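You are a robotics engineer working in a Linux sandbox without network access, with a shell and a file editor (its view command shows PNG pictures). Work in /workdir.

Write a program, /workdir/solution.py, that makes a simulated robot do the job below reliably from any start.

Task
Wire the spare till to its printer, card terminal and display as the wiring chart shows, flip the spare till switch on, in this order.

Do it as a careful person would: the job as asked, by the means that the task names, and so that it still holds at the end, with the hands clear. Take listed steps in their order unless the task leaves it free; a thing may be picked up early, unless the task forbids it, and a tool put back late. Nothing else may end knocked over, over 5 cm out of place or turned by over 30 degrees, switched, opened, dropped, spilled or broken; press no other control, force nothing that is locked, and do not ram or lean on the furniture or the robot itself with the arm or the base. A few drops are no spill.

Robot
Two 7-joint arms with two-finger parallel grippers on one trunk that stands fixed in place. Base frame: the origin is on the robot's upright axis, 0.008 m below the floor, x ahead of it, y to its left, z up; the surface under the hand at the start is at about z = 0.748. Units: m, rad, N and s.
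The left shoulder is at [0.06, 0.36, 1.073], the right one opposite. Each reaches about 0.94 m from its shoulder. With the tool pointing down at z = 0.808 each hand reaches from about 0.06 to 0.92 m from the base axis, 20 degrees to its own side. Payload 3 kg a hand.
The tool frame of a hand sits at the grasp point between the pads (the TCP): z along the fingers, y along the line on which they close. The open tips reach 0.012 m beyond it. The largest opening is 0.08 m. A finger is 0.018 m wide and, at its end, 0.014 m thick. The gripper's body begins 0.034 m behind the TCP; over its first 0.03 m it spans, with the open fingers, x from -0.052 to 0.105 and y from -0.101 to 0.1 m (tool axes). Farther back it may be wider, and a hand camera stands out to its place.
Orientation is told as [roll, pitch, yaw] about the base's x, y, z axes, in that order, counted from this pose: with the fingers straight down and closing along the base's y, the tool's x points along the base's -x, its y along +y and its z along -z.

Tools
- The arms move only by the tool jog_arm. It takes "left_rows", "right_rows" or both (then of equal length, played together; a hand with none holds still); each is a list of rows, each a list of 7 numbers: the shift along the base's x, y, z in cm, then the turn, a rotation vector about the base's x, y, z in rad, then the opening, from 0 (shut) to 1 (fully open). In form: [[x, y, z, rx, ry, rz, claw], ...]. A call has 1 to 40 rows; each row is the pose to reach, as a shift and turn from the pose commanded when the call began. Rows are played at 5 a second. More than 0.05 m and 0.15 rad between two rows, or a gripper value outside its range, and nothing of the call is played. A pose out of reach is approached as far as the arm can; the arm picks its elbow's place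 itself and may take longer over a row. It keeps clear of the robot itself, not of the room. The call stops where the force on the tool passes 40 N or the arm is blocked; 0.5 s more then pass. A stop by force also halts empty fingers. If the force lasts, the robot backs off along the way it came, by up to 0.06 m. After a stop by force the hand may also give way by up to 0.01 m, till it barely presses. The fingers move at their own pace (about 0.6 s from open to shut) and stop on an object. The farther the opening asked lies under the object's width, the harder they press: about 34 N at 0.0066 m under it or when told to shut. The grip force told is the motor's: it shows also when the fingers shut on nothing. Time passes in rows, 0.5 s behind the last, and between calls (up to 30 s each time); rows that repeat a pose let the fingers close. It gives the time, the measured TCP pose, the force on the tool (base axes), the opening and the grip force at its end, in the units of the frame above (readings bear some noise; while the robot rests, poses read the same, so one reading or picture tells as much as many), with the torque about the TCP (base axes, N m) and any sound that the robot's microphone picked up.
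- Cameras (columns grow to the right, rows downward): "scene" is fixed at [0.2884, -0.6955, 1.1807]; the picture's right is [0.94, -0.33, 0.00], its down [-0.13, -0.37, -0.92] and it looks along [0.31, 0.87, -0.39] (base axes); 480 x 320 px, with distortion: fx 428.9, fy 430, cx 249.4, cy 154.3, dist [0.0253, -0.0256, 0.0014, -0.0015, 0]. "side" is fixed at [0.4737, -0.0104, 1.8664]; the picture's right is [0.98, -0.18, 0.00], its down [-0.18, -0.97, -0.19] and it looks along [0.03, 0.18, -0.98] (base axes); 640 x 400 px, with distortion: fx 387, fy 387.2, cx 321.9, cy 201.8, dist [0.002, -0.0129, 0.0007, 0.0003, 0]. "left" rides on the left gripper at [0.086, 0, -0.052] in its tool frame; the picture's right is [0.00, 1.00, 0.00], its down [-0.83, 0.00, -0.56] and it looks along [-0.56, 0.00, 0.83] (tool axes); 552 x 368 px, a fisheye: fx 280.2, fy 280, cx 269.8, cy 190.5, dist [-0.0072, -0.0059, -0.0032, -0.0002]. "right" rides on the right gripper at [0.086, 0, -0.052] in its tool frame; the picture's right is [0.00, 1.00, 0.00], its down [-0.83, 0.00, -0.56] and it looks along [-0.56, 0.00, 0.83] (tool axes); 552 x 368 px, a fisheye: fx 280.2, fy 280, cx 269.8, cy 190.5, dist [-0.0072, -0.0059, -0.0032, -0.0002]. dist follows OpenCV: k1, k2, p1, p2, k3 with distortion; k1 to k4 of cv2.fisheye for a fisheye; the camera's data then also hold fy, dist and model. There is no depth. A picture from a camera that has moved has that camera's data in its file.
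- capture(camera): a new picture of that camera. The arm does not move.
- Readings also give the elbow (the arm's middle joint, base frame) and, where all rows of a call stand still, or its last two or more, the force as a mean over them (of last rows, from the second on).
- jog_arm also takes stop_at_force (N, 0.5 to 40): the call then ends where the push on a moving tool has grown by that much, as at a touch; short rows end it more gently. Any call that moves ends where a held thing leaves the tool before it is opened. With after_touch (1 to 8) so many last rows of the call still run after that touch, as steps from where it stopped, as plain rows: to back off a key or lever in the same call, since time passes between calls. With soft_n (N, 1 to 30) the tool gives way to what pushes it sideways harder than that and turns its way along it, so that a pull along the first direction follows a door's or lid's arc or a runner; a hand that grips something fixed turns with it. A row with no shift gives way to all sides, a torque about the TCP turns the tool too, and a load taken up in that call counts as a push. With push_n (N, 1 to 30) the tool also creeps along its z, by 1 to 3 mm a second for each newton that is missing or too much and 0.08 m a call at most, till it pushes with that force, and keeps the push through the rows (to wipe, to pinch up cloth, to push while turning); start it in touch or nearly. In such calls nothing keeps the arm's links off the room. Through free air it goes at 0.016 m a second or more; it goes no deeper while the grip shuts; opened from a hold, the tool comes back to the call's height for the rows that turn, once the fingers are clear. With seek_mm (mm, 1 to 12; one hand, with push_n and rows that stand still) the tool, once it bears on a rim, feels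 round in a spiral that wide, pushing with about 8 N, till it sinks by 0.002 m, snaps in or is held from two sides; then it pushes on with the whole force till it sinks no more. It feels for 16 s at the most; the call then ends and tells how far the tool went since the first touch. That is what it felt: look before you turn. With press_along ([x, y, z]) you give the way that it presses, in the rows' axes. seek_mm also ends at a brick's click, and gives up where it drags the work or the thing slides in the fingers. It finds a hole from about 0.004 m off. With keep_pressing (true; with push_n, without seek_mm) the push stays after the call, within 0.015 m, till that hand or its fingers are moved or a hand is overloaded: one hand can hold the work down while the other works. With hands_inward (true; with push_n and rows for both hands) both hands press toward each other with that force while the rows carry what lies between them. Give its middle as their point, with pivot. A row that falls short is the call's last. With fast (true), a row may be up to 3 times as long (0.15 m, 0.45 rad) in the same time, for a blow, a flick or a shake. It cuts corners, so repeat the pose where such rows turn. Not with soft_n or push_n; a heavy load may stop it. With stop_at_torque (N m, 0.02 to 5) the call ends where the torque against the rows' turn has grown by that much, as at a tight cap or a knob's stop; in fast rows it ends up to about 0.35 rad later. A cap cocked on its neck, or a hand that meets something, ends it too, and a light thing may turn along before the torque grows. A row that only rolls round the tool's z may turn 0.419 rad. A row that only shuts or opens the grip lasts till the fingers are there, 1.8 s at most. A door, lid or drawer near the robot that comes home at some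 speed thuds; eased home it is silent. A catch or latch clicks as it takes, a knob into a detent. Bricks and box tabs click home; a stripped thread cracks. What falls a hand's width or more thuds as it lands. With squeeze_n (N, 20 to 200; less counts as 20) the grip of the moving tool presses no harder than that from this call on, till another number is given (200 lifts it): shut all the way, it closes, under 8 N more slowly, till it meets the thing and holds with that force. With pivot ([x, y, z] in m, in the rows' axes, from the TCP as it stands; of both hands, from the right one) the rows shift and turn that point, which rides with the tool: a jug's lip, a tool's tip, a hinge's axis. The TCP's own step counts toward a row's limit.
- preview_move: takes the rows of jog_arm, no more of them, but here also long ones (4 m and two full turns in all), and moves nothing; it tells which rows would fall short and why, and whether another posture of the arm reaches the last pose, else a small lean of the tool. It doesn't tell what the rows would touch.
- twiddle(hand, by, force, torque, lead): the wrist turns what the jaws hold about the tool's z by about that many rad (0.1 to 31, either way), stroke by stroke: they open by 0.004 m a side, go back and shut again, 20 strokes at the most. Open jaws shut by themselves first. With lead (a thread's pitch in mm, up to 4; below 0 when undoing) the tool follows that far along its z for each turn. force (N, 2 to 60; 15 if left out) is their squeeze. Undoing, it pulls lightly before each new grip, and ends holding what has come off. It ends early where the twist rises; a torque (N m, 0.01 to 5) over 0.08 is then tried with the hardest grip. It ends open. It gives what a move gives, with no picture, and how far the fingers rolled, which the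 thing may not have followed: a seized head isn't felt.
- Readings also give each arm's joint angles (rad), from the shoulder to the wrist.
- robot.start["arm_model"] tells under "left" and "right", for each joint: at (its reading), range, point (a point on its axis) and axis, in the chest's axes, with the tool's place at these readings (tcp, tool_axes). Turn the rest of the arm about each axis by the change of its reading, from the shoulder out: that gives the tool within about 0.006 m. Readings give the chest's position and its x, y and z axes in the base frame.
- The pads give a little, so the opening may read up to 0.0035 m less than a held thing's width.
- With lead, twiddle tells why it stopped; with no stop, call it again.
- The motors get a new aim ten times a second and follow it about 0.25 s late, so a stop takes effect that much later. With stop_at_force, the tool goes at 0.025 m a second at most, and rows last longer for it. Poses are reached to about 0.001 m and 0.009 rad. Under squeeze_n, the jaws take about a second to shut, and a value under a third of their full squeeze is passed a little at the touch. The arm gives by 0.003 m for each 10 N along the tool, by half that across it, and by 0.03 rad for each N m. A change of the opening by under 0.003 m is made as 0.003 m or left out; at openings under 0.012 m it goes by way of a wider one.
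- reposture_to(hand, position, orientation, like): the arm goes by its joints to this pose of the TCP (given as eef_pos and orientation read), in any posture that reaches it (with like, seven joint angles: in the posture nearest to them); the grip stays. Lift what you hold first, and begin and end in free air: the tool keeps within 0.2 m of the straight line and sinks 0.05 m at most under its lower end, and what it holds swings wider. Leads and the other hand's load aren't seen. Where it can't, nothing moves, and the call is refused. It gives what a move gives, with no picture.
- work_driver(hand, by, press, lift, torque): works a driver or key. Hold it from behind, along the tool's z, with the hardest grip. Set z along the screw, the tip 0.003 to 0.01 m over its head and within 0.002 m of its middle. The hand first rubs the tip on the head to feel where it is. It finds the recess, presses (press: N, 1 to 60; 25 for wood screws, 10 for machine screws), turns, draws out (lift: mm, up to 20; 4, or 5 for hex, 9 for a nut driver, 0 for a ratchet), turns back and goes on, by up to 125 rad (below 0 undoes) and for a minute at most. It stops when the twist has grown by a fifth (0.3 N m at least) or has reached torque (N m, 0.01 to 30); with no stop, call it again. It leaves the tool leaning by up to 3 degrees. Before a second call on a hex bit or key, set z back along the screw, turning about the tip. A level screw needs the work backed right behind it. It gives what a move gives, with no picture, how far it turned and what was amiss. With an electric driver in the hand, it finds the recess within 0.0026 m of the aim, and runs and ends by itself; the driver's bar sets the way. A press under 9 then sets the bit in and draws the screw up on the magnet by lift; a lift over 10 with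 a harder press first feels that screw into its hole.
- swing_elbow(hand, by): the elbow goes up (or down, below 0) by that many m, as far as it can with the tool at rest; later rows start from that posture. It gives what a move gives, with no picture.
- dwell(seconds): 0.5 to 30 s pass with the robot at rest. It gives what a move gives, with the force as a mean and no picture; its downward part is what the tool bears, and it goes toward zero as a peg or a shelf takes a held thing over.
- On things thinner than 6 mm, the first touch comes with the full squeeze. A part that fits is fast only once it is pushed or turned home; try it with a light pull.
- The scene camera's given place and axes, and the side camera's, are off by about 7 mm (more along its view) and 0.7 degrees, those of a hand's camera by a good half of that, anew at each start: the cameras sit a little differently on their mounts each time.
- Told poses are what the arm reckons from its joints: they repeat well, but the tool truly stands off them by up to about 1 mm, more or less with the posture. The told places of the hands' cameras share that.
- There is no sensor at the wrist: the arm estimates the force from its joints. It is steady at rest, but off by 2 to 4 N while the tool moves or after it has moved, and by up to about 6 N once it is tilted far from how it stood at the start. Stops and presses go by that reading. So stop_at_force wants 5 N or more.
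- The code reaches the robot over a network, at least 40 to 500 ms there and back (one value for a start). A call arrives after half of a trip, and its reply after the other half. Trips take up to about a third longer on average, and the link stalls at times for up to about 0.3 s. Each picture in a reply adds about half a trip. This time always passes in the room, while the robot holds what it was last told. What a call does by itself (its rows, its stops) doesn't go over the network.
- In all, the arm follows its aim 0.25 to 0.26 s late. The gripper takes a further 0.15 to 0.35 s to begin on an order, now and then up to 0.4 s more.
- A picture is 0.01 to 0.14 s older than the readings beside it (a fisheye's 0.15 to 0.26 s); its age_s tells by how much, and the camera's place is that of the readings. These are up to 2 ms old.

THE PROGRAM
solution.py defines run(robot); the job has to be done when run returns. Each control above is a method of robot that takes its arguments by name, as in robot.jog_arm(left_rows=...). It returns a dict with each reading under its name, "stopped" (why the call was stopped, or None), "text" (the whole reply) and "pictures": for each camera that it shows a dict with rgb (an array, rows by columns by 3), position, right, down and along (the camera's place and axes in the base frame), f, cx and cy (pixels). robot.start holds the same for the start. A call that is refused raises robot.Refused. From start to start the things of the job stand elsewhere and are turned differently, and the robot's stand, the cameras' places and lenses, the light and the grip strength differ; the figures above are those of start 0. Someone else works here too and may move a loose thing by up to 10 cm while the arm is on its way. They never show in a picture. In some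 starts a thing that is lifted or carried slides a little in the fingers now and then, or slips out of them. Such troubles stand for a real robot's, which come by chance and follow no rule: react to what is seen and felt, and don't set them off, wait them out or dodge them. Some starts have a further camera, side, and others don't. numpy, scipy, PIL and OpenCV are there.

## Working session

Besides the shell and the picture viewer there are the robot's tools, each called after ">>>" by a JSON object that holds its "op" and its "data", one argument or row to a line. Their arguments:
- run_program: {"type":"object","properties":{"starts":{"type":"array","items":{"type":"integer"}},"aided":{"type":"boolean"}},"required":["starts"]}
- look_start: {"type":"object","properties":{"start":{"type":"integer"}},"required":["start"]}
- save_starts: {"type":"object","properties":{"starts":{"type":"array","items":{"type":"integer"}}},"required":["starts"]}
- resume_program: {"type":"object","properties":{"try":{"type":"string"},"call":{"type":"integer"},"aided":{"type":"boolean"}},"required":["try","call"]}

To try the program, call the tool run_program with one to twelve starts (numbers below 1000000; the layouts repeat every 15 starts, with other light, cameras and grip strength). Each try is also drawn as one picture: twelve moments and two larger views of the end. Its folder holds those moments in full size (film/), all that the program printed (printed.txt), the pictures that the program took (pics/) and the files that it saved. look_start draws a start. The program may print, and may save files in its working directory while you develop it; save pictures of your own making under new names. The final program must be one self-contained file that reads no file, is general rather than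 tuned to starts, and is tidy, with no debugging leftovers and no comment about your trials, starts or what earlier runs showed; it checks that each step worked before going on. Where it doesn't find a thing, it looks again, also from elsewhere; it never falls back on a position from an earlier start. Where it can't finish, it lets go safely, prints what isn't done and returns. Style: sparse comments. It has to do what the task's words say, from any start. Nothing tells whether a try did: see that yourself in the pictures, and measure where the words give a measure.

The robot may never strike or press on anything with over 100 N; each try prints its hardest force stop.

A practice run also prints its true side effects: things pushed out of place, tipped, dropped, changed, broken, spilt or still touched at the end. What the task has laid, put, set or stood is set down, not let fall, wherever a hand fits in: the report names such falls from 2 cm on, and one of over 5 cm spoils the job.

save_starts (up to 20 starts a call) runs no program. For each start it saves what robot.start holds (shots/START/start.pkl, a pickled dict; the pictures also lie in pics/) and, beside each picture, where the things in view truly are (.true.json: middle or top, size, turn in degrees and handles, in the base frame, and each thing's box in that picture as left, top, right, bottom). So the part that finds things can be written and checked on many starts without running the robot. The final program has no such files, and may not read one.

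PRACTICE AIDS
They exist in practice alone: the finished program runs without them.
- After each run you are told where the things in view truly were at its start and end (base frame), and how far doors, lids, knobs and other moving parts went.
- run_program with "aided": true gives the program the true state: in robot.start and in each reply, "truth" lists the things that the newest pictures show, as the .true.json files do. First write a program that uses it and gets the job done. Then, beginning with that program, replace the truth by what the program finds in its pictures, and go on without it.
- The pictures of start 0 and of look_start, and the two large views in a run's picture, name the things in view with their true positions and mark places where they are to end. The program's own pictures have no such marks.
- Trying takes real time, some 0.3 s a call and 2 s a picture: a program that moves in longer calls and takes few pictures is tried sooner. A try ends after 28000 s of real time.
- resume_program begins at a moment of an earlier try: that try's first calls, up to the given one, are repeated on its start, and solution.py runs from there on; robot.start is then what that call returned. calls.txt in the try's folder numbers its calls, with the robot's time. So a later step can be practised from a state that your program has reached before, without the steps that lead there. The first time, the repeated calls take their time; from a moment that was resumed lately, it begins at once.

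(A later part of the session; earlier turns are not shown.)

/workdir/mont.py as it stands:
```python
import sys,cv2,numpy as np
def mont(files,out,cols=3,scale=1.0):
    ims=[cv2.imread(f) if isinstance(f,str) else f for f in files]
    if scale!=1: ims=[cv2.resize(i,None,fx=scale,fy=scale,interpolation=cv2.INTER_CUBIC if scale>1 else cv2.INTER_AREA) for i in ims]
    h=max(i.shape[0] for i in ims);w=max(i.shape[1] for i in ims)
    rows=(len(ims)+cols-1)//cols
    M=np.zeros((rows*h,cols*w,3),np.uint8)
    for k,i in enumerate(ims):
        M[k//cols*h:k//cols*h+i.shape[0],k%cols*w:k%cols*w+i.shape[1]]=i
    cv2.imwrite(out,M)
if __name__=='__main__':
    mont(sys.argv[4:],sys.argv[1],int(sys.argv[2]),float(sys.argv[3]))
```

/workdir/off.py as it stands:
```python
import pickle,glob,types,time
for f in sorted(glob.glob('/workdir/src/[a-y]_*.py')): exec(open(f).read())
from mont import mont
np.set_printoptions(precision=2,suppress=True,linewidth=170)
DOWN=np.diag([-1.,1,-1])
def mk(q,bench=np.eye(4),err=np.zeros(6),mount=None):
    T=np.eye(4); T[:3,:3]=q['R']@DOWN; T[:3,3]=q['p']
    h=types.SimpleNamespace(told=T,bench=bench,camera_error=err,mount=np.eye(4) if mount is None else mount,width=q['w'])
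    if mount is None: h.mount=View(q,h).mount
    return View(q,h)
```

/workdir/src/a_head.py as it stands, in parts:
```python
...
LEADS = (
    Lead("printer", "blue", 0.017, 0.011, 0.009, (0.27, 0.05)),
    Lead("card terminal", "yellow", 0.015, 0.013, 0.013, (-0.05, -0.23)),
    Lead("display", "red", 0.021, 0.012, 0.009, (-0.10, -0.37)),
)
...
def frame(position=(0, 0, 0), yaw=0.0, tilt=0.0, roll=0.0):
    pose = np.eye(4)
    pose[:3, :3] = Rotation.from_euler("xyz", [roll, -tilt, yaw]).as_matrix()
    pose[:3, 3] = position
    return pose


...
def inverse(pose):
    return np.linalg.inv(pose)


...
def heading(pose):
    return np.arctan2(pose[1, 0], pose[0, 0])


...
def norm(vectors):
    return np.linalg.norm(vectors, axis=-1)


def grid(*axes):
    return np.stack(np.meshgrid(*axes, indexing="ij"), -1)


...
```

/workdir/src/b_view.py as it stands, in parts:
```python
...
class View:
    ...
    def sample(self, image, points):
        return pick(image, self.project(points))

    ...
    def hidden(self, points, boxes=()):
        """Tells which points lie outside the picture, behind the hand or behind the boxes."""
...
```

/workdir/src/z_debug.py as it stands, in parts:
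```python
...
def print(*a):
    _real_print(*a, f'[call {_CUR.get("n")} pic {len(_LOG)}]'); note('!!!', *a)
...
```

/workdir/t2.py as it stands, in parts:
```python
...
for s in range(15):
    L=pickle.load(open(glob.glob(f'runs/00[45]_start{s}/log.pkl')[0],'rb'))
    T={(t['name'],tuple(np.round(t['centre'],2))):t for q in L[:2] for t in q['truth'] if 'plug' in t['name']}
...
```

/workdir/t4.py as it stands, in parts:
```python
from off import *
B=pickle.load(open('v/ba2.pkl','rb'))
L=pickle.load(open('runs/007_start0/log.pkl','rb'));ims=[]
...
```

```bash
cd /workdir; wc -l src/*; sed -n '40,215p' runs/008_start0/trace.txt | cut -c1-210
```

```text
  135 src/a_head.py
  183 src/b_view.py
  103 src/c_plug.py
  116 src/d_hand.py
   70 src/e_grip.py
  271 src/f_job.py
   59 src/z_debug.py
  937 total
    match_plug blue 0.80 [-166.3  393.4    5.5] [ 0.  0. -8.] ERR [0.3 0.6 0.4] 2 tilt 90
    match_plug blue 0.83 [-205.5  166.5    5.5] [ 0.  0. -8.] ERR [ 0.6 -0.2  0.4] 2 tilt 90
    match_plug blue 0.80 [-166.1  393.3    5.5] [ 0.  0. -8.] ERR [0.4 0.5 0.4] 2 tilt 90
 35 t53 l travel<look<inspect [-215.7  167.8   84.9] [  0.1 -14.3  -7.9] e 0.3 w 79.9 f [-1.6 -1.2 -1.4] 
 36 PIC 16 look<inspect<connect
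    match_plug blue 0.56 [-166.2  393.1    5.5] [ 0.  0. -4.] ERR [0.4 0.3 0.4] 6 tilt 90
    match_plug blue 0.88 [-204.8  166.3    5.5] [  0.   0. -12.] ERR [ 1.4 -0.3  0.4] -2 tilt 90
    match_plug blue 0.55 [-166.8  393.2    5.5] [  0.   0. -12.] ERR [-0.2  0.2  0.4] -2 tilt 90
 37 t55 l travel<look<inspect [-245.6  124.2   87.9] [  0.1 -14.3 -11.8] e 0.4 w 79.9 f [ 0.6  0.2 -0.1] 
 38 PIC 17 look<inspect<connect
 39 t57 l travel<look<inspect [-187.6  213.7   98. ] [  0.  -14.2 -12.1] e 0.5 w 79.9 f [ 0.1 -1.4  0.4] 
 40 PIC 18 look<inspect<connect
    free_spot [-90.  50.   0.] [0. 0. 0.]
    plan_grip [-4.   0.   9.5] [ -0.  -14.3   0. ] open 31.0 cables 0
 41 t60 l travel<grip<connect [-208.3  166.8   84.7] [  0.  -14.4 -12.3] e 0.6 w 30.5 f [ 0.8 -1.3  0. ] 
 42 t62 l grip<connect<<lambda> [-208.9  167.3   55.3] [  0.  -14.4 -11.8] e 0.4 w 30.5 f [-0.9 -1.6 -1.2] 
 43 PIC 19 grip<connect<<lambda>
    match_plug blue 0.90 [-205.2  166.4    5.5] [  0.   0. -12.] ERR [ 1.  -0.3  0.4] -2 tilt 90
    match_plug blue 0.88 [-204.9  166.     5.5] [  0.   0. -12.] ERR [ 1.4 -0.7  0.4] -2 tilt 90
 44 t65 l feel<grip<connect [-208.1  167.5   15.1] [ -0.1 -14.4 -11.8] e 0.7 w 30.5 f [-0.8 -1.9 -1.7] 
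 45 t67 l grip<connect<<lambda> [-208.3  167.5   15.1] [  0.  -14.4 -12.2] e - w 16.2 f [-1.3 -1.  -0.8] 
 46 t68 l feel<connect<<lambda> [-208.6  168.    26.5] [  0.  -14.4 -12.2] e 0.8 w 16.2 f [ 0.  -0.1 -0.3] 
 47 PIC 20 check_hold<connect<<lambda>
    fit_plug blue 1.00 [-1.1 -0.1  0.2] [ 0.2  0.6 -0.6] ERR [0.4 0.5 0. ] 0 tilt 90
 48 t70 l carry<connect<<lambda> [-209.3  167.1   51.8] [  0.  -14.4 -12.2] e 1.1 w 16.2 f [ 0.1 -2.5 -0.9] 
 49 t71 l carry<connect<<lambda> [-207.9  168.    52.4] [  0.  -14.4 -12.2] e 0.8 w 16.2 f [-2.2 -1.2 -0.7] 
 50 t78 l carry<connect<<lambda> [-109.4   50.1   52.3] [ -0.1 -14.7   0.7] e 0.4 w 16.2 f [ 0.  -1.   0.7] 
 51 t81 l carry<connect<<lambda> [-58.5  50.2  45.1] [ -0.3 -15.2   0.8] e 0.5 w 16.2 f [-0.4 -1.4 -2.1] 
 52 t82 l insert<connect<<lambda> [-58.5  50.1  45. ] [ -0.3 -15.2   0.8] e - w 16.2 f [-0.5 -1.4 -1.8] 
 53 PIC 21 check_hold<insert<connect
    fit_plug blue 1.00 [-0.9 -0.1 -0.3] [-0.2 -3.1 -0.3] ERR [ 0.5 -0.  -0. ] -0 tilt 94
 54 t85 l settle<insert<connect [-33.   50.3  45.9] [ -0.1 -11.3   0.6] e 0.6 w 16.2 f [-0.6  0.6  0.3] 
 55 t86 l settle<insert<connect [-32.6  50.2  46. ] [  0.7 -11.1  -0.1] e 0.2 w 16.2 f [ 0.4 -0.2 -0.7] 
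 56 t87 l settle<insert<connect [-31.7  49.8  45.8] [  0.  -11.2   0.4] e 0.9 w 16.2 f [-0.7  0.4 -1. ] 
 57 PIC 22 check_hold<insert<connect
    fit_plug blue 1.00 [-1.3 -0.  -0.1] [-0.2 -3.7 -0.1] ERR [0.2 0.4 0.1] -0 tilt 90
 58 t88 l settle<insert<connect [-32.7  50.   46. ] [  0.2 -10.8  -0.1] e 0.8 w 16.2 f [-1.   0.5 -0.3] 
 59 t90 l settle<insert<connect [-32.7  50.1  45.9] [  0.2 -10.8  -0.1] e 0.7 w 16.2 f [-1.   0.5 -0.3] 
 60 t91 l settle<insert<connect [-31.4  49.5  45.2] [  0.4 -10.4  -0.1] e 1.0 w 16.2 f [-2.2  0.7 -0.6] 
 61 t94 l insert<connect<<lambda> [-19.5  50.1  45.7] [  0.2 -10.5   0.1] e 16.4 w 16.2 f [-2.1 -2.4  0.7] ['heard: snap', 'stopped in row 11 (left hand): the force on the tool changed by as much as was asked; 
 62 t95 l release<connect<<lambda> [-19.5  50.2  45.6] [  0.2 -10.5   0.3] e - w 29.2 f [-1.2 -2.6 -1.3] 
 63 t97 l feel<release<connect [-28.7  50.2  60.9] [  0.2 -10.5   0.3] e 1.0 w 29.2 f [-1.7 -0.3 -0.6] 
 64 t100 l feel<release<connect [-69.1  50.   84.9] [  0.2 -10.5   0.3] e 0.4 w 29.2 f [ 0.6 -0.8 -1.6] 
 65 t102 l travel<look<search [-220.   269.8  250.1] [ 0.3  5.4 -0.1] e 0.3 w 79.7 f [-0.8 -0.5  0.1] 
 66 PIC 23 look<search<connect
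    match_plug blue 0.82 [-164.3  386.5    5.5] [ 0.  0. 44.] ERR [-0.3 -0.5  0.4] -1 tilt 90
    match_plug blue 0.19 [-0.9 33.4  5.5] [   0.    0. -124.] ERR [ 16.7 -16.6 -30.6] -124 tilt 91
 67 t106 l travel<look<inspect [-171.3  380.    85.4] [ -0.2 -14.1  44. ] e 0.6 w 79.7 f [ 0.8 -0.5 -2.1] 
 68 PIC 24 look<inspect<connect
    match_plug blue 0.90 [-164.3  386.5    5.5] [ 0.  0. 44.] ERR [-0.3 -0.4  0.4] -1 tilt 90
    match_plug blue 0.86 [-164.4  386.5    5.5] [ 0.  0. 44.] ERR [-0.4 -0.4  0.4] -1 tilt 90
    free_spot [-90. 270.   0.] [0. 0. 0.]
    plan_grip [-4.   0.   9.5] [ -0.  -14.3   0. ] open 31.0 cables 0
 69 t108 l travel<grip<connect [-166.7  383.6   85.2] [ -0.  -14.6  44. ] e 0.6 w 31.3 f [ 0.6 -0.2 -2.5] 
 70 t111 l grip<connect<<lambda> [-168.2  383.7   54.3] [ -0.2 -14.   44. ] e 1.2 w 31.3 f [-0.3  0.2  0.4] 
 71 PIC 25 grip<connect<<lambda>
    match_plug blue 0.90 [-163.9  386.8    5.5] [ 0.  0. 44.] ERR [ 0.2 -0.6  0.4] -1 tilt 90
    match_plug blue 0.88 [-163.6  387.7    5.5] [ 0.  0. 44.] ERR [ 1.  -0.1  0.4] -1 tilt 90
 72 t114 l feel<grip<connect [-166.5  383.4   15.6] [  0.  -14.4  44. ] e 1.0 w 31.3 f [-0.8 -1.1 -1.5] 
 73 t116 l grip<connect<<lambda> [-166.5  383.4   15.7] [  0.  -14.4  44. ] e - w 16.2 f [-0.7 -1.1 -1.4] 
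 74 t117 l feel<connect<<lambda> [-166.6  384.    27.3] [  0.  -14.4  44. ] e 0.7 w 16.5 f [0.4 0.5 1.5] 
 75 PIC 26 check_hold<connect<<lambda>
    fit_plug blue 1.00 [ 0.3 -0.  -0.5] [ 0.1  0.2 -0.1] ERR [ 0.1 -0.2 -0. ] 0 tilt 90
 76 t119 l carry<connect<<lambda> [-166.6  383.9   52.2] [  0.1 -14.4  44. ] e 0.2 w 16.2 f [-1.2  0.8 -3.5] 
 77 t120 l carry<connect<<lambda> [-166.6  383.9   52. ] [  0.  -14.4  44. ] e 0.1 w 16.2 f [-1.2  0.7 -3.5] 
 78 t126 l carry<connect<<lambda> [-118.4  270.1   51.7] [  0.1 -14.6   0.3] e 0.6 w 16.2 f [-0.8 -1.  -1.7] 
 79 t129 l carry<connect<<lambda> [-60.7 269.9  46.1] [  0.1 -14.6  -0. ] e 0.4 w 16.2 f [-1.3 -1.3 -3.4] 
 80 t130 l insert<connect<<lambda> [-60.7 270.1  46. ] [ -0.3 -14.3   0. ] e - w 16.2 f [-0.7  0.1 -3.1] 
 81 PIC 27 check_hold<insert<connect
    fit_plug blue 1.00 [-0.2 -0.  -0.3] [-0.   0.3  0.1] ERR [ 0.6  0.7 -0.4] 0 tilt 90
 82 t132 l settle<insert<connect [-33.5 270.2  45.8] [  0.1 -14.5  -0. ] e 0.4 w 16.2 f [-1.1 -1.4 -1.2] 
 83 PIC 28 check_hold<insert<connect
    fit_plug blue 1.00 [-0.3 -0.  -0.2] [-0.2 -0.3  0.1] ERR [ 0.1 -0.3  0. ] 0 tilt 90
 84 t134 l settle<insert<connect [-33.5 270.2  45.9] [  0.1 -14.5  -0. ] e 0.3 w 16.2 f [-1.2 -1.4 -1.2] 
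 85 t135 l settle<insert<connect [-34.  270.4  45.1] [  0.4 -14.   -0.1] e 0.6 w 16.2 f [-2.2  0.9 -0.6] 
 86 t136 l settle<insert<connect [-33.8 270.4  45.3] [  0.4 -14.   -0.7] e 0.4 w 16.2 f [-2.4  1.6 -0.2] 
 87 t139 l insert<connect<<lambda> [-20.2 270.   46.5] [  0.  -13.3  -0.4] e 15.6 w 16.2 f [-3.2  0.1 -0.9] ['heard: snap', 'stopped in row 12 (left hand): the force on the tool changed by as much as was asked;
 88 t141 l release<connect<<lambda> [-20.1 270.   46.2] [ -0.2 -13.8  -0.3] e - w 29.2 f [-1.7 -1.3 -1.9] 
 89 t142 l feel<release<connect [-29.5 270.1  61.6] [ -0.2 -13.8  -0.4] e 0.8 w 29.2 f [-0.9 -0.8 -1.2] 
 90 t145 l feel<release<connect [-69.4 270.2  85.1] [ -0.2 -13.8  -0.3] e 0.2 w 29.2 f [ 0.1 -0.6 -2.4] 
 91 t149 l travel<look<search [-220.7 -140.5  250.1] [0.3 5.4 0. ] e 0.9 w 79.4 f [ 0.1  0.3 -2.2] 
 92 PIC 29 look<search<connect
    match_plug yellow 0.79 [-136.3  113.8    6.5] [ 0.  0. 12.] ERR [-0.2 -0.9  0.4] 2 tilt 90
    match_plug yellow 0.79 [ -96.1 -112.8    6.5] [0. 0. 8.] ERR [-0.9 -0.7  0.4] -2 tilt 90
 93 t153 l travel<park<use [-285.6  347.1  302.3] [-0.1  0.2 -6. ] e 0.6 w 79.4 f [ 0.5 -1.5  0.1] 
 94 t158 r travel<look<inspect [-106.3 -113.2   84.3] [ -0.1 -14.4   8.1] e 1.3 w 79.9 f [ 0.5  0.7 -1.6] 
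 95 PIC 30 look<inspect<connect
    match_plug yellow 0.58 [-135.4  114.1    6.5] [ 0.  0. 16.] ERR [ 0.3 -0.6  0.4] 6 tilt 90
    match_plug yellow 0.88 [ -95.  -112.6    6.5] [0. 0. 8.] ERR [-0.3 -0.5  0.4] -2 tilt 90
    match_plug yellow 0.86 [ -96.3 -113.2    6.5] [0. 0. 8.] ERR [-1.8 -0.9  0.4] -2 tilt 90
    match_plug yellow 0.57 [-134.4  112.7    6.5] [ 0.  0. 28.] ERR [ 1.1 -2.2  0.4] 18 tilt 90
    free_spot [ -90. -155.    0.] [0. 0. 0.]
    plan_grip [-4.   0.   8.5] [ -0.  -14.3   0. ] open 29.0 cables 0
 96 t161 r travel<grip<connect [ -98.4 -114.4   85.6] [  0.1 -14.1   8. ] e 1.5 w 29.2 f [ 0.1  0.2 -1.7] 
 97 t163 r grip<connect<<lambda> [ -99.3 -112.3   54.4] [  0.1 -14.1   8.1] e 1.0 w 29.2 f [-0.2  0.4 -0.2] 
 98 PIC 31 grip<connect<<lambda>
    match_plug yellow 0.88 [ -94.8 -112.5    6.5] [0. 0. 8.] ERR [-0.1 -0.4  0.4] -2 tilt 90
    match_plug yellow 0.84 [ -93.9 -112.4    6.5] [0. 0. 8.] ERR [ 0.7 -0.5  0.4] -2 tilt 90
 99 t166 r feel<grip<connect [ -99.  -113.    15.6] [ -0.2 -14.6   8.1] e 0.6 w 29.2 f [ 0.7  0.4 -0.4] 
 100 t167 r grip<connect<<lambda> [ -99.  -113.5   16. ] [  0.2 -14.8   8. ] e - w 14.0 f [ 0.4  0.1 -0.3] 
 101 t169 r feel<connect<<lambda> [ -99.  -113.1   28.1] [  0.2 -14.8   8. ] e 0.4 w 14.0 f [ 0.8  1.7 -2.1] 
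 102 PIC 32 check_hold<connect<<lambda>
    fit_plug yellow 1.00 [ 0.3  0.1 -0.6] [-0.1  0.7  0. ] ERR [0.6 0.6 0.4] 0 tilt 90
 103 t171 r carry<connect<<lambda> [ -99.  -113.8   51.7] [  0.2 -14.8   8. ] e 0.8 w 14.0 f [ 0.   1.3 -2.8] 
 104 t172 r carry<connect<<lambda> [-107.7 -112.4   51.9] [  0.2 -14.8   8. ] e 0.6 w 14.0 f [ 0.3  0.5 -1.8] 
 105 t177 r carry<connect<<lambda> [-107.7 -229.9   51.7] [ -0.1 -14.9   0.1] e 0.4 w 14.0 f [ 1.2  0.  -2.2] 
 106 t180 r carry<connect<<lambda> [ -65.  -230.2   44.9] [  0.3 -15.   -0.5] e 0.6 w 14.0 f [ 0.  -0.8 -1.9] 
 107 t181 r insert<connect<<lambda> [ -64.9 -230.3   45. ] [  0.3 -15.   -0.5] e - w 14.0 f [-0.1 -0.7 -2. ] 
 108 PIC 33 check_hold<insert<connect
    fit_plug yellow 1.00 [ 0.5  0.1 -0.7] [-0.3  0.7  0.3] ERR [ 1.1 -0.2 -0.7] -0 tilt 90
 109 t184 r settle<insert<connect [ -38.1 -229.6   45.6] [  0.3 -15.1  -0.1] e 0.8 w 14.0 f [-0.4  1.8 -1.6] 
 110 t185 r settle<insert<connect [ -38.5 -230.8   44.3] [  0.3 -15.   -0.6] e 1.1 w 14.0 f [ 0.7  2.  -1.2] 
 111 t186 r settle<insert<connect [ -38.9 -229.2   45.4] [  0.3 -15.    0. ] e 0.9 w 14.0 f [ 1.   1.3 -1.6] 
 112 PIC 34 check_hold<insert<connect
    fit_plug yellow 1.00 [-0.   0.  -0.5] [-0.1  0.6  0.3] ERR [ 0.2 -0.4  0.1] 0 tilt 90
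 113 t187 r settle<insert<connect [ -38.4 -230.6   45.3] [ -0.2 -14.8  -0.5] e 0.9 w 14.0 f [ 0.6  1.2 -1.3] 
 114 t188 r settle<insert<connect [ -38.1 -229.8   44.2] [  0.3 -15.   -0.5] e 0.7 w 14.0 f [ 0.8  0.9 -1.3] 
 115 t190 r settle<insert<connect [ -38.2 -229.7   45.3] [  0.3 -15.   -0.1] e 0.5 w 14.0 f [ 0.9  1.9 -1.8] 
 116 t193 r insert<connect<<lambda> [ -22.8 -229.6   45.7] [  0.2 -14.7  -0.1] e 17.8 w 14.0 f [ 6.1  2.8 -1.8] ['stopped in row 11 (right hand): the force on the tool changed by as much as was asked; the comma
 117 t195 r insert<connect<<lambda> [ -20.4 -229.7   45.2] [ -0.1 -14.3  -0.1] e 19.6 w 14.0 f [ 0.1  0.  -0.8] ['heard: snap', 'stopped in row 8 (right hand): the force on the tool changed by as much as was as
 118 t197 r release<connect<<lambda> [ -20.5 -229.8   45.1] [  0.2 -14.9  -0.1] e - w 27.0 f [ 0.5  0.6 -1. ] 
 119 t198 r feel<release<connect [ -29.7 -229.4   61.1] [  0.2 -14.9  -0.1] e 1.0 w 27.0 f [ 1.3  1.9 -2.4] 
 120 t201 r feel<release<connect [ -69.6 -229.5   85.4] [  0.2 -15.   -0.1] e 0.4 w 27.0 f [ 1.6  1.1 -1.8] 
 121 t204 r travel<look<search [-220.4  -50.1  249.6] [-0.3  5.9 -0.5] e 0.6 w 79.7 f [ 0.   1.  -0.1] 
 122 PIC 35 look<search<connect
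    match_plug yellow 0.80 [-136.3  111.2    6.5] [ 0.  0. 40.] ERR [-1.  -0.2  0.4] 2 tilt 90
    match_plug yellow 0.82 [-136.2  111.3    6.5] [ 0.  0. 40.] ERR [-0.8 -0.2  0.4] 2 tilt 90
    match_plug yellow 0.30 [-106.9 -218.8    6.5] [  0.   0. -16.] ERR [-90.   10.8 -29.6] -16 tilt 91
    match_plug yellow 0.30 [-104.4 -219.4    6.5] [  0.   0. -16.] ERR [-87.5  10.1 -29.6] -16 tilt 91
 123 t209 r travel<park<use [-392.7 -648.3  302.4] [ 0.1  0.  -5.9] e 0.7 w 79.7 f [-0.7  1.6 -1.6] 
 124 t212 l travel<look<inspect [-144.   105.    84.7] [  0.2 -14.3  40. ] e 0.3 w 79.4 f [-0.3 -1.  -1.3] 
 125 PIC 36 look<inspect<connect
    match_plug yellow 0.87 [-137.1  111.1    6.5] [ 0.  0. 40.] ERR [-1.3 -0.1  0.4] 2 tilt 90
    match_plug yellow 0.89 [-135.8  111.6    6.5] [ 0.  0. 36.] ERR [ 0.1 -0.5  0.4] -2 tilt 90
 126 t214 l travel<look<inspect [-131.6   52.3   88.2] [ -0.1 -14.4  36.1] e 0.6 w 79.4 f [-0.8  0.6 -2. ] 
 127 PIC 37 look<inspect<connect
 128 t217 l travel<look<inspect [-159.3  156.6   97.8] [ -0.1 -14.4  36.1] e 0.3 w 79.4 f [ 1.   0.4 -1.9] 
 129 PIC 38 look<inspect<connect
    free_spot [-90. -50.   0.] [0. 0. 0.]
    plan_grip [-4.   0.   8.5] [ -0.  -14.3  -0. ] open 29.0 cables 391
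 130 t219 l travel<grip<connect [-139.2  109.8   84.5] [  0.1 -14.3  36. ] e 0.7 w 28.9 f [ 0.3  0.  -1.3] 
 131 t221 l grip<connect<<lambda> [-138.7  108.7   55. ] [  0.1 -14.3  36. ] e 0.7 w 28.9 f [-1.2 -0.9  0.2] 
 132 PIC 39 grip<connect<<lambda>
    match_plug yellow 0.88 [-135.4  112.     6.5] [ 0.  0. 36.] ERR [ 0.6 -0.4  0.4] -2 tilt 90
    match_plug yellow 0.90 [-135.5  112.2    6.5] [ 0.  0. 40.] ERR [ 0.6 -0.2  0.4] 2 tilt 90
 133 t225 l feel<grip<connect [-138.9  108.8   14.7] [  0.1 -14.2  36. ] e 0.5 w 28.9 f [ 1.1 -0.4 -0.8] 
 134 t226 l grip<connect<<lambda> [-138.9  108.9   14.9] [  0.1 -14.2  36. ] e - w 14.3 f [ 1.2 -0.4 -0.4] 
 135 t228 l feel<connect<<lambda> [-139.5  109.5   27.3] [  0.1 -14.2  36. ] e 0.9 w 14.3 f [ 0.1 -2.1 -2.2] 
 136 PIC 40 check_hold<connect<<lambda>
    fit_plug yellow 1.00 [1.  0.  0.4] [-0.  -0.3  0.3] ERR [ 0.3  0.7 -0.3] 0 tilt 90
 137 t230 l carry<connect<<lambda> [-139.4  109.1   52. ] [  0.1 -14.2  35.8] e 0.4 w 14.3 f [ 0.5  0.5 -0.2] 
 138 t231 l carry<connect<<lambda> [-139.3  109.1   51.9] [  0.1 -14.2  36. ] e 0.5 w 14.3 f [ 0.5  0.5 -0.1] 
 139 t237 l carry<connect<<lambda> [-118.9  -11.8   51.1] [  0.1 -14.3   7.5] e 38.3 w 14.3 f [ 2.4  6.1 -1.2] ['stopped in row 8 (left hand): the force on the tool changed by as much as was asked; the commande
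 140 t238 l carry<connect<<lambda> [-114.9  -17.3   51.6] [  0.6 -14.5   5.9] e 32.8 w 14.3 f [ 2.7  4.2 -1.5] ['stopped in row 2 (left hand): the force on the tool changed by as much as was asked; the commande
 141 t239 l carry<connect<<lambda> [-115.2  -17.2   52.4] [  0.6 -14.5   5.9] e 0.5 w 14.3 f [ 2.7  4.5 -1.3] 
 142 t240 l carry<connect<<lambda> [-115.   -17.7   52.2] [  0.6 -14.5   5.9] e 0.5 w 14.3 f [ 2.   5.  -1.2] 
 143 t242 l carry<connect<<lambda> [-107.2  -23.    50.9] [  1.  -14.4   3.9] e 27.0 w 14.3 f [ 2.6  6.9 -0.4] ['stopped in row 2 (left hand): the force on the tool changed by as much as was asked; the commande
 144 t244 l carry<connect<<lambda> [-103.2  -27.5   51.1] [  1.4 -14.6   2.1] e 22.9 w 14.3 f [ 2.7  4.6 -1.2] ['stopped in row 2 (left hand): the force on the tool changed by as much as was asked; the commande
!!! Attempt 1: the lead is caught
 145 t246 l feel<let_go<persist [-102.2  -27.1   17.4] [  1.4 -14.9   2.4] e 2.6 w 14.3 f [2.2 5.7 4.2] 
 146 t249 l let_go<persist<do [-101.1  -25.    18.8] [  1.5 -15.    2.4] e - w 27.8 f [-0.3  3.4  0.6] 
 147 t252 l let_go<persist<do [-104.3  -27.6  100.6] [  1.2 -14.8   2. ] e 6.0 w 27.5 f [ 2.   3.3 -3.1] ['heard: pop']
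 148 t254 l travel<look<search [-220.6   -2.8  250.9] [0.1 5.9 0.4] e 3.1 w 79.9 f [-0.2 -0.5 -0.5] 
 149 PIC 41 look<search<connect
    match_plug yellow 0.78 [-101.6   -5.9    6.5] [0. 0. 8.] ERR [ 0.  -1.2  0.4] -2 tilt 90
    match_plug yellow 0.79 [-101.7   -5.9    6.5] [0. 0. 8.] ERR [-0.  -1.2  0.4] -2 tilt 90
 150 t256 l travel<look<inspect [-111.7   -7.1   84.5] [ -0.1 -14.3   7.8] e 0.5 w 79.9 f [-2.5 -0.6 -1. ] 
 151 PIC 42 look<inspect<connect
    match_plug yellow 0.88 [-101.3   -5.2    6.5] [ 0.  0. 12.] ERR [ 0.4 -0.5  0.4] 2 tilt 90
    match_plug yellow 0.85 [-102.9   -5.6    6.5] [ 0.  0. 12.] ERR [-1.2 -0.7  0.4] 2 tilt 90
    free_spot [-90. -50.   0.] [0. 0. 0.]
    plan_grip [-4.  -0.   8.5] [  0.  -14.3  -0. ] open 29.0 cables 0
 152 t259 l travel<grip<connect [-104.7   -5.8   85.4] [ -0.1 -14.3  11.8] e 0.8 w 28.6 f [-1.1  1.  -2.4] 
 153 t261 l grip<connect<<lambda> [-105.5   -6.    55.2] [ -0.1 -14.3  12.2] e 0.3 w 28.6 f [ 0.7 -1.6  1. ] 
 154 PIC 43 grip<connect<<lambda>
    match_plug yellow 0.87 [-101.4   -4.8    6.5] [ 0.  0. 12.] ERR [ 0.4 -0.2  0.4] 2 tilt 90
```

View /workdir/runs/008_start0/film.png

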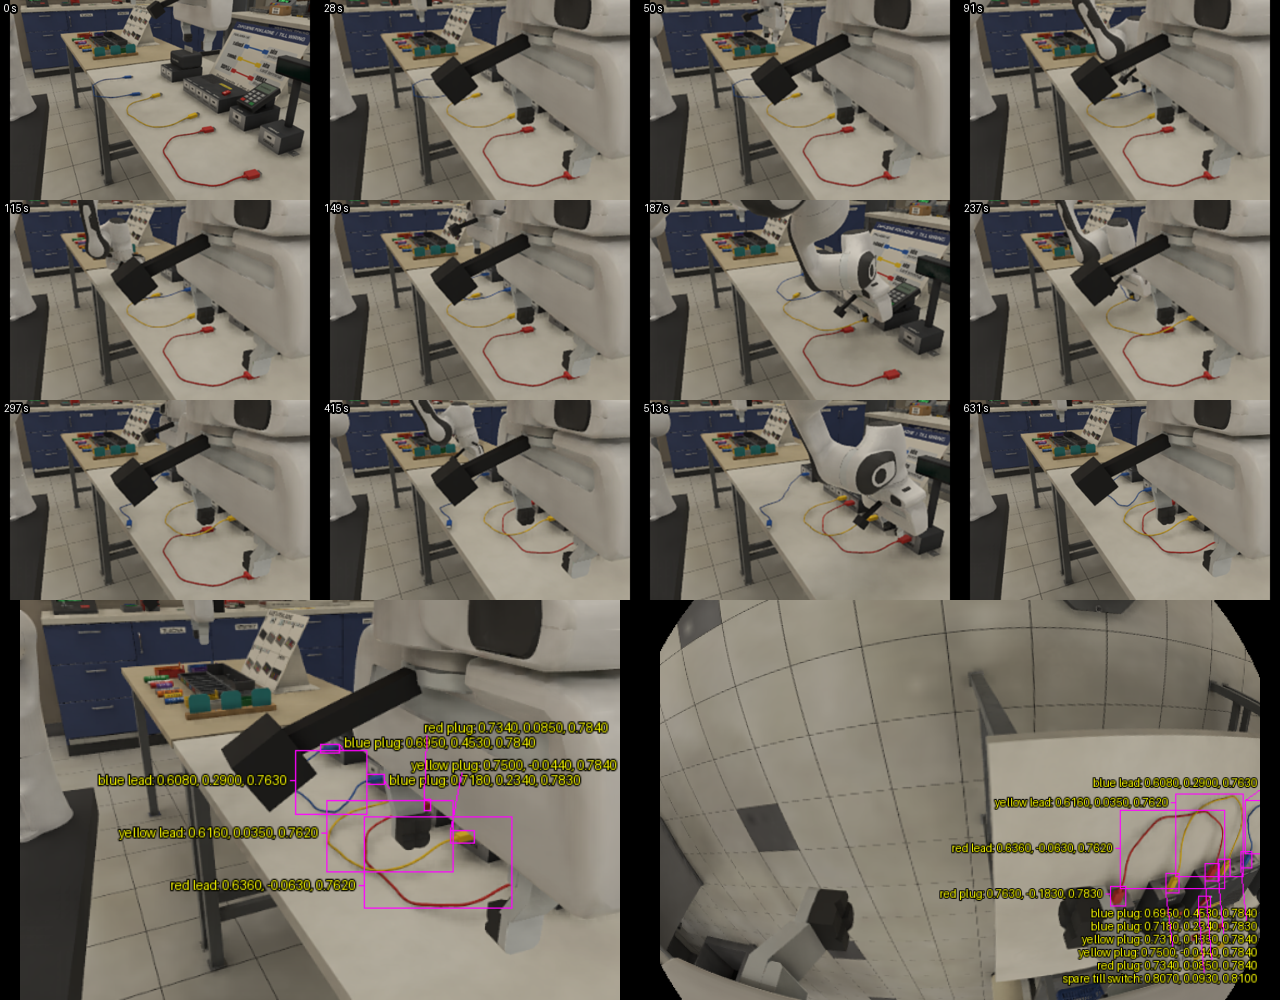

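```bash
cd /workdir && cat > sh.py <<'E'
import sys,pickle,glob,cv2,numpy as np
from mont import mont
d=sys.argv[1]; L=pickle.load(open(glob.glob(f'runs/{d}/log.pkl')[0],'rb'))
idx=[]
for a in sys.argv[2].split(','):
    if '-' in a: x,y=a.split('-'); idx+=range(int(x),min(int(y)+1,len(L)))
    elif a.isdigit(): idx.append(int(a))
    else: idx+=[i for i,q in enumerate(L) if a in q['who']]
ims=[]
for i in idx:
    im=L[i]['pic']['rgb'][::-1,::-1,::-1].copy(); cv2.putText(im,f"{i} {L[i]['side'][0]} {L[i]['who'][:22]}",(60,360),0,0.7,(0,255,0),2); ims.append(im)
n=len(ims); cols=3 if n<=9 else 4 if n<=16 else 5
mont(ims,'v/a.png',cols,float(sys.argv[3]) if len(sys.argv)>3 else min(1,2.9/cols))
E
python3 sh.py 008_start0 35-43; python3 - <<'E'
import pickle
for i in range(15):
    s=pickle.load(open(f'/workdir/shots/{i}/start.pkl','rb')); print(i,s['pictures']['scene']['position'],s['pictures'].get('side',{}).get('position'),s['left_eef_pos'],s['right_eef_pos'])
E
```

```text
0 [ 0.2884 -0.6955  1.1807] [ 0.4737 -0.0104  1.8664] [0.5314, 0.4072, 1.122] [0.5448, -0.1689, 1.0721]
1 [0.1241 0.8085 1.2432] [ 0.1034 -0.6739  1.2433] [0.5308, 0.2804, 1.097] [0.5879, -0.191, 1.1562]
2 [ 0.5404 -0.8121  1.1129] [ 0.4979 -0.0233  1.8612] [0.4597, 0.2679, 1.0915] [0.5944, -0.2564, 1.1149]
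3 [ 0.5232 -0.8914  1.131 ] [ 0.2381 -0.0137  1.8159] [0.6334, 0.2769, 1.1481] [0.5962, -0.3627, 1.1167]
4 [ 0.446  -0.0259  1.8477] [0.7384 0.3706 2.1884] [0.5965, 0.2356, 1.1278] [0.474, -0.2003, 1.1369]
5 [0.3069 0.8046 1.1017] [ 0.7038 -0.4799  2.1646] [0.6458, 0.1807, 1.1468] [0.5285, -0.208, 1.1422]
6 [ 0.3878 -0.7526  1.2725] [0.5093 0.0299 1.8692] [0.4365, 0.2907, 1.1221] [0.5427, -0.1197, 1.0923]
7 [-0.0074  0.7181  1.1668] [ 0.6133 -0.7758  1.1669] [0.4682, 0.2378, 1.0667] [0.6385, -0.1552, 1.0818]
8 [ 0.4528 -0.8228  1.0992] [0.6849 0.1214 1.879 ] [0.4909, 0.2718, 1.1282] [0.4984, -0.1745, 1.151]
9 [ 0.1925 -0.7924  1.1354] [0.8356 0.0035 1.8432] [0.6596, 0.1504, 1.1391] [0.4903, -0.278, 1.1398]
10 [ 0.3092 -0.8571  1.1111] [ 0.4171 -0.2355  1.8302] [0.4707, 0.2304, 1.1447] [0.5056, -0.2328, 1.0991]
11 [ 0.2653 -0.8204  1.2554] [0.4105 0.0693 1.8646] [0.536, 0.2649, 1.0982] [0.6102, -0.2877, 1.0929]
12 [0.0972 0.7103 1.2397] [ 0.1516 -0.7371  1.25  ] [0.6245, 0.3103, 1.1225] [0.6597, -0.2164, 1.1391]
13 [ 0.3711 -0.7488  1.2597] [0.7133 0.0782 1.8459] [0.4949, 0.2292, 1.0664] [0.4945, -0.1563, 1.0823]
14 [ 0.4794 -0.8227  1.213 ] [0.3584 0.2652 2.1596] [0.5456, 0.1674, 1.0985] [0.6145, -0.3144, 1.1197]
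```

View /workdir/v/a.png

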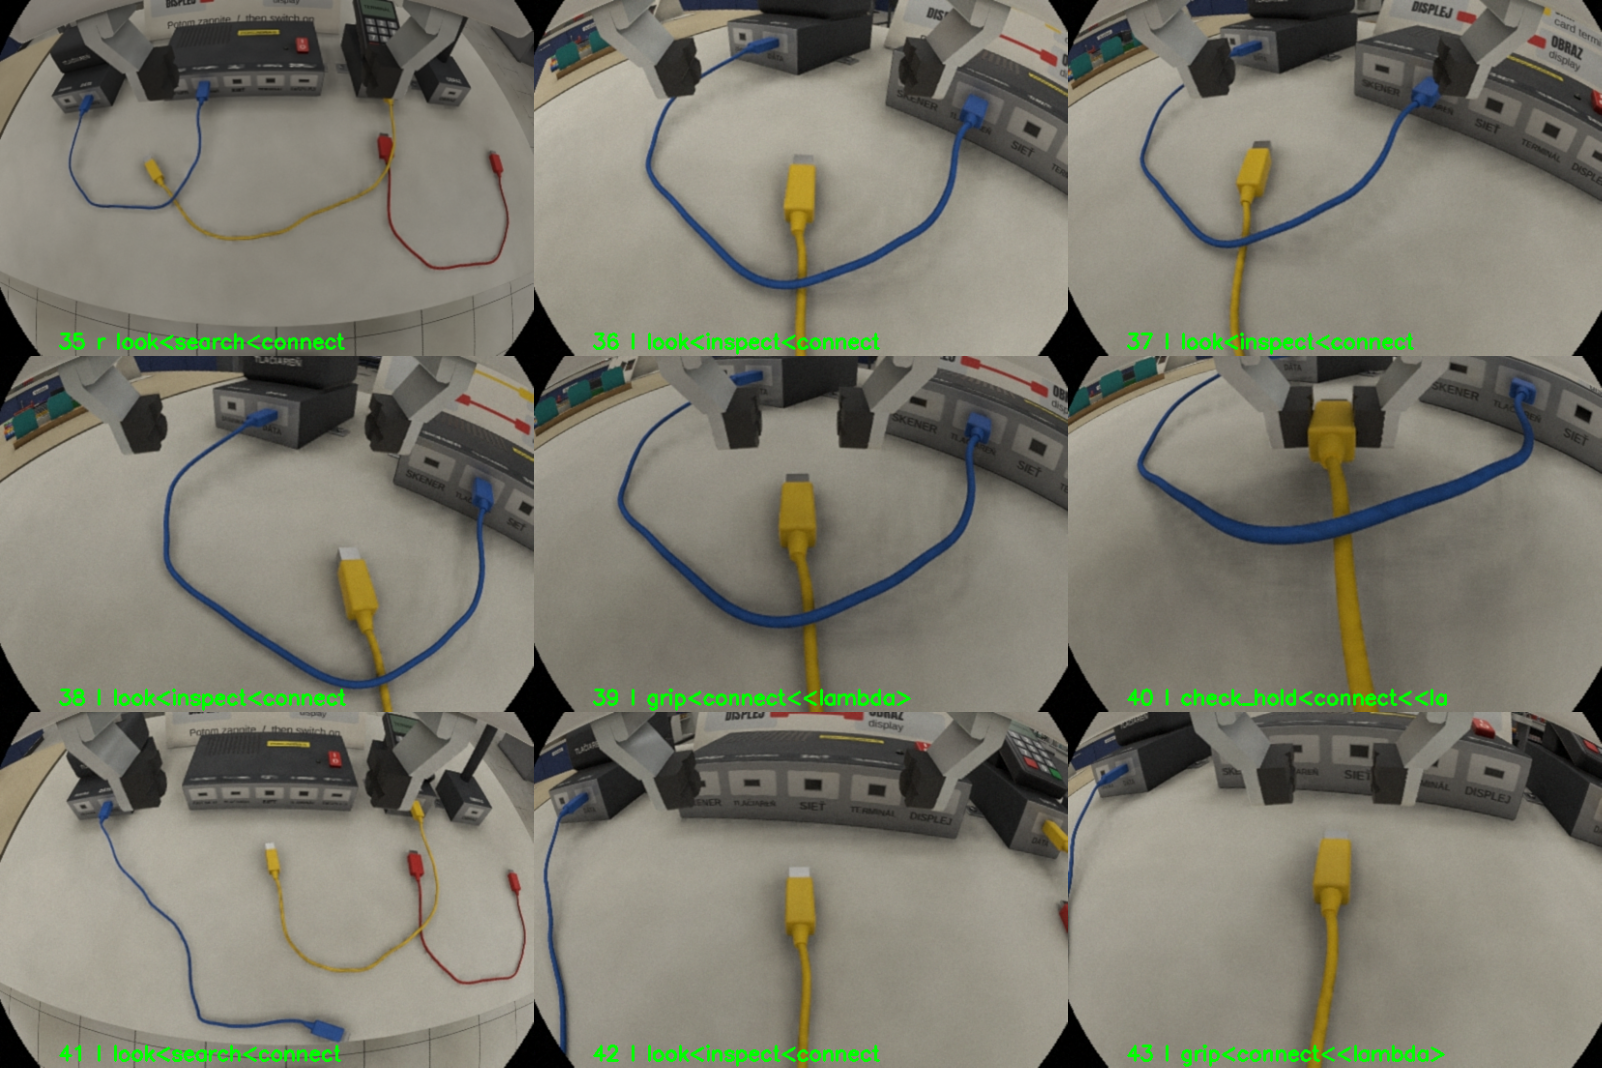

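```bash
cd /workdir && cat > t5.py <<'E'
from off import *
B=pickle.load(open('v/ba2.pkl','rb'));ims=[]
for s in range(15):
    L=pickle.load(open(glob.glob(f'runs/00[45]_start{s}/log.pkl')[0],'rb'))
    T={(t['name'],tuple(np.round(t['centre'],2))):t for q in L[:2] for t in q['truth'] if 'plug' in t['name']}
    x=B[s,'left']; b=frame(x[6:9]-[0,0,.036],x[9])
    P=sorted([(t['name'][0],inverse(b)@frame(t['centre'],np.radians(t['yaw']+90))) for t in T.values()],key=lambda a:-a[1][1,3])
    print(s,'  '.join(f"{n}({p[0,3]*1e3:4.0f},{p[1,3]*1e3:4.0f},{np.degrees(heading(p)):3.0f})" for n,p in P))
    G=grid(np.arange(.03,-.42,-.001),np.arange(.52,-.55,-.001),[.004])[:,:,0]; out=np.zeros(G.shape); best=np.full(G.shape[:2],9.)
    for k in(0,1,2,10):
        q=L[k]; x=B[s,q['side']]; v=mk(q,frame(x[6:9]-[0,0,.036],x[9]),x[:6]); d=norm(G-v.camera[:3,3])+v.hidden(G)*3
        m=d<best; best[m]=d[m]; out[m]=np.stack([v.sample(v.rgb[...,c],G[m]) for c in(2,1,0)],-1)*150/np.percentile(v.grey,75)
    im=np.clip(out,0,255).astype(np.uint8)
    for l,c in zip(LEADS,[(255,0,0),(0,255,255),(0,0,255)]):
        for y in l.sockets: cv2.circle(im,(int((.52-y)*1e3),30),7,c,-1)
    cv2.putText(im,str(s),(10,60),0,2,(0,255,0),3); ims.append(im)
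mont(ims,'v/a.png',3,0.62)
E
python3 t5.py
```

```text
0 b(-168, 393,-10)  b(-207, 167,-10)  y(-135, 115, 10)  y( -93,-112, 10)  r(-101,-216, -6)  r(-128,-444, -6)
1 b(-109, 306,  5)  y( -53, 219, -1)  b( -82,  78,  3)  y( -57, -10, -6)  r( -63,-238,  3)  r( -49,-468,  3)
2 b( -56, 432,  1)  b( -50, 202,  1)  y( -85, 153,-16)  y(-150, -67,-16)  r( -89,-152,  6)  r( -66,-381,  6)
3 b(  12, 478,-16)  b( -52, 257,-16)  y( -78, 178,  3)  y( -66, -51,  3)  r(-169, -76,-24)  r(-262,-287,-24)
4 b( -59, 445,-17)  b(-124, 224,-16)  y(-116,  -6,  3)  r(-274,-133, 33)  y(-103,-236,  3)  r(-150,-327, 33)
5 b(-127, 261,-23)  y( -90, 133,-12)  b(-200,  45,-24)  y(-136, -91,-12)  r(-190,-213, 32)  r( -67,-407, 32)
6 b(-157, 304,  4)  y(-172, 118, 13)  b(-144,  74,  4)  y(-122,-106, 13)  r(-158,-165, 24)  r( -67,-377, 24)
7 b(-113, 383,-30)  y( -11, 201,-10)  b(-228, 184,-30)  y( -54, -25,-10)  r( -61,-163,-12)  r(-108,-388,-12)
8 b(-200, 267, 17)  y( -84, 101,-10)  b(-133,  47, 17)  y(-124,-126,-10)  r(-214,-174, 33)  r( -89,-367, 33)
9 b( -15, 445,-21)  b( -99, 230,-21)  y(-110, 105, -8)  r(-199, -80, -2)  y(-184,-120,-11)  r(-199,-311, -0)
10 b(-205, 274, 10)  y( -76,  91,-22)  b(-161,  49, 10)  y(-161,-123,-22)  r( -52,-193,-23)  r(-141,-407,-23)
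11 b(-199, 310,  0)  y( -92, 104, -6)  b(-202,  78, -2)  y(-113,-126, -6)  r( -58,-238,-12)  r(-103,-463,-12)
12 b(-209, 286,  0)  y( -70, 154,-17)  b(-207,  57, -3)  y(-135, -66,-17)  r( -91,-117,-20)  r(-168,-334,-20)
13 b( -66, 390, -4)  b( -80, 160, -4)  y(-130, 111, -9)  y(-164,-117, -9)  r(-127,-171,-30)  r(-242,-371,-30)
14 b(-164, 406, 20)  b( -84, 191, 20)  y( -87,   8,  9)  r( -93,-102, -2)  y( -52,-219,  9)  r(-108,-331, -4)
```

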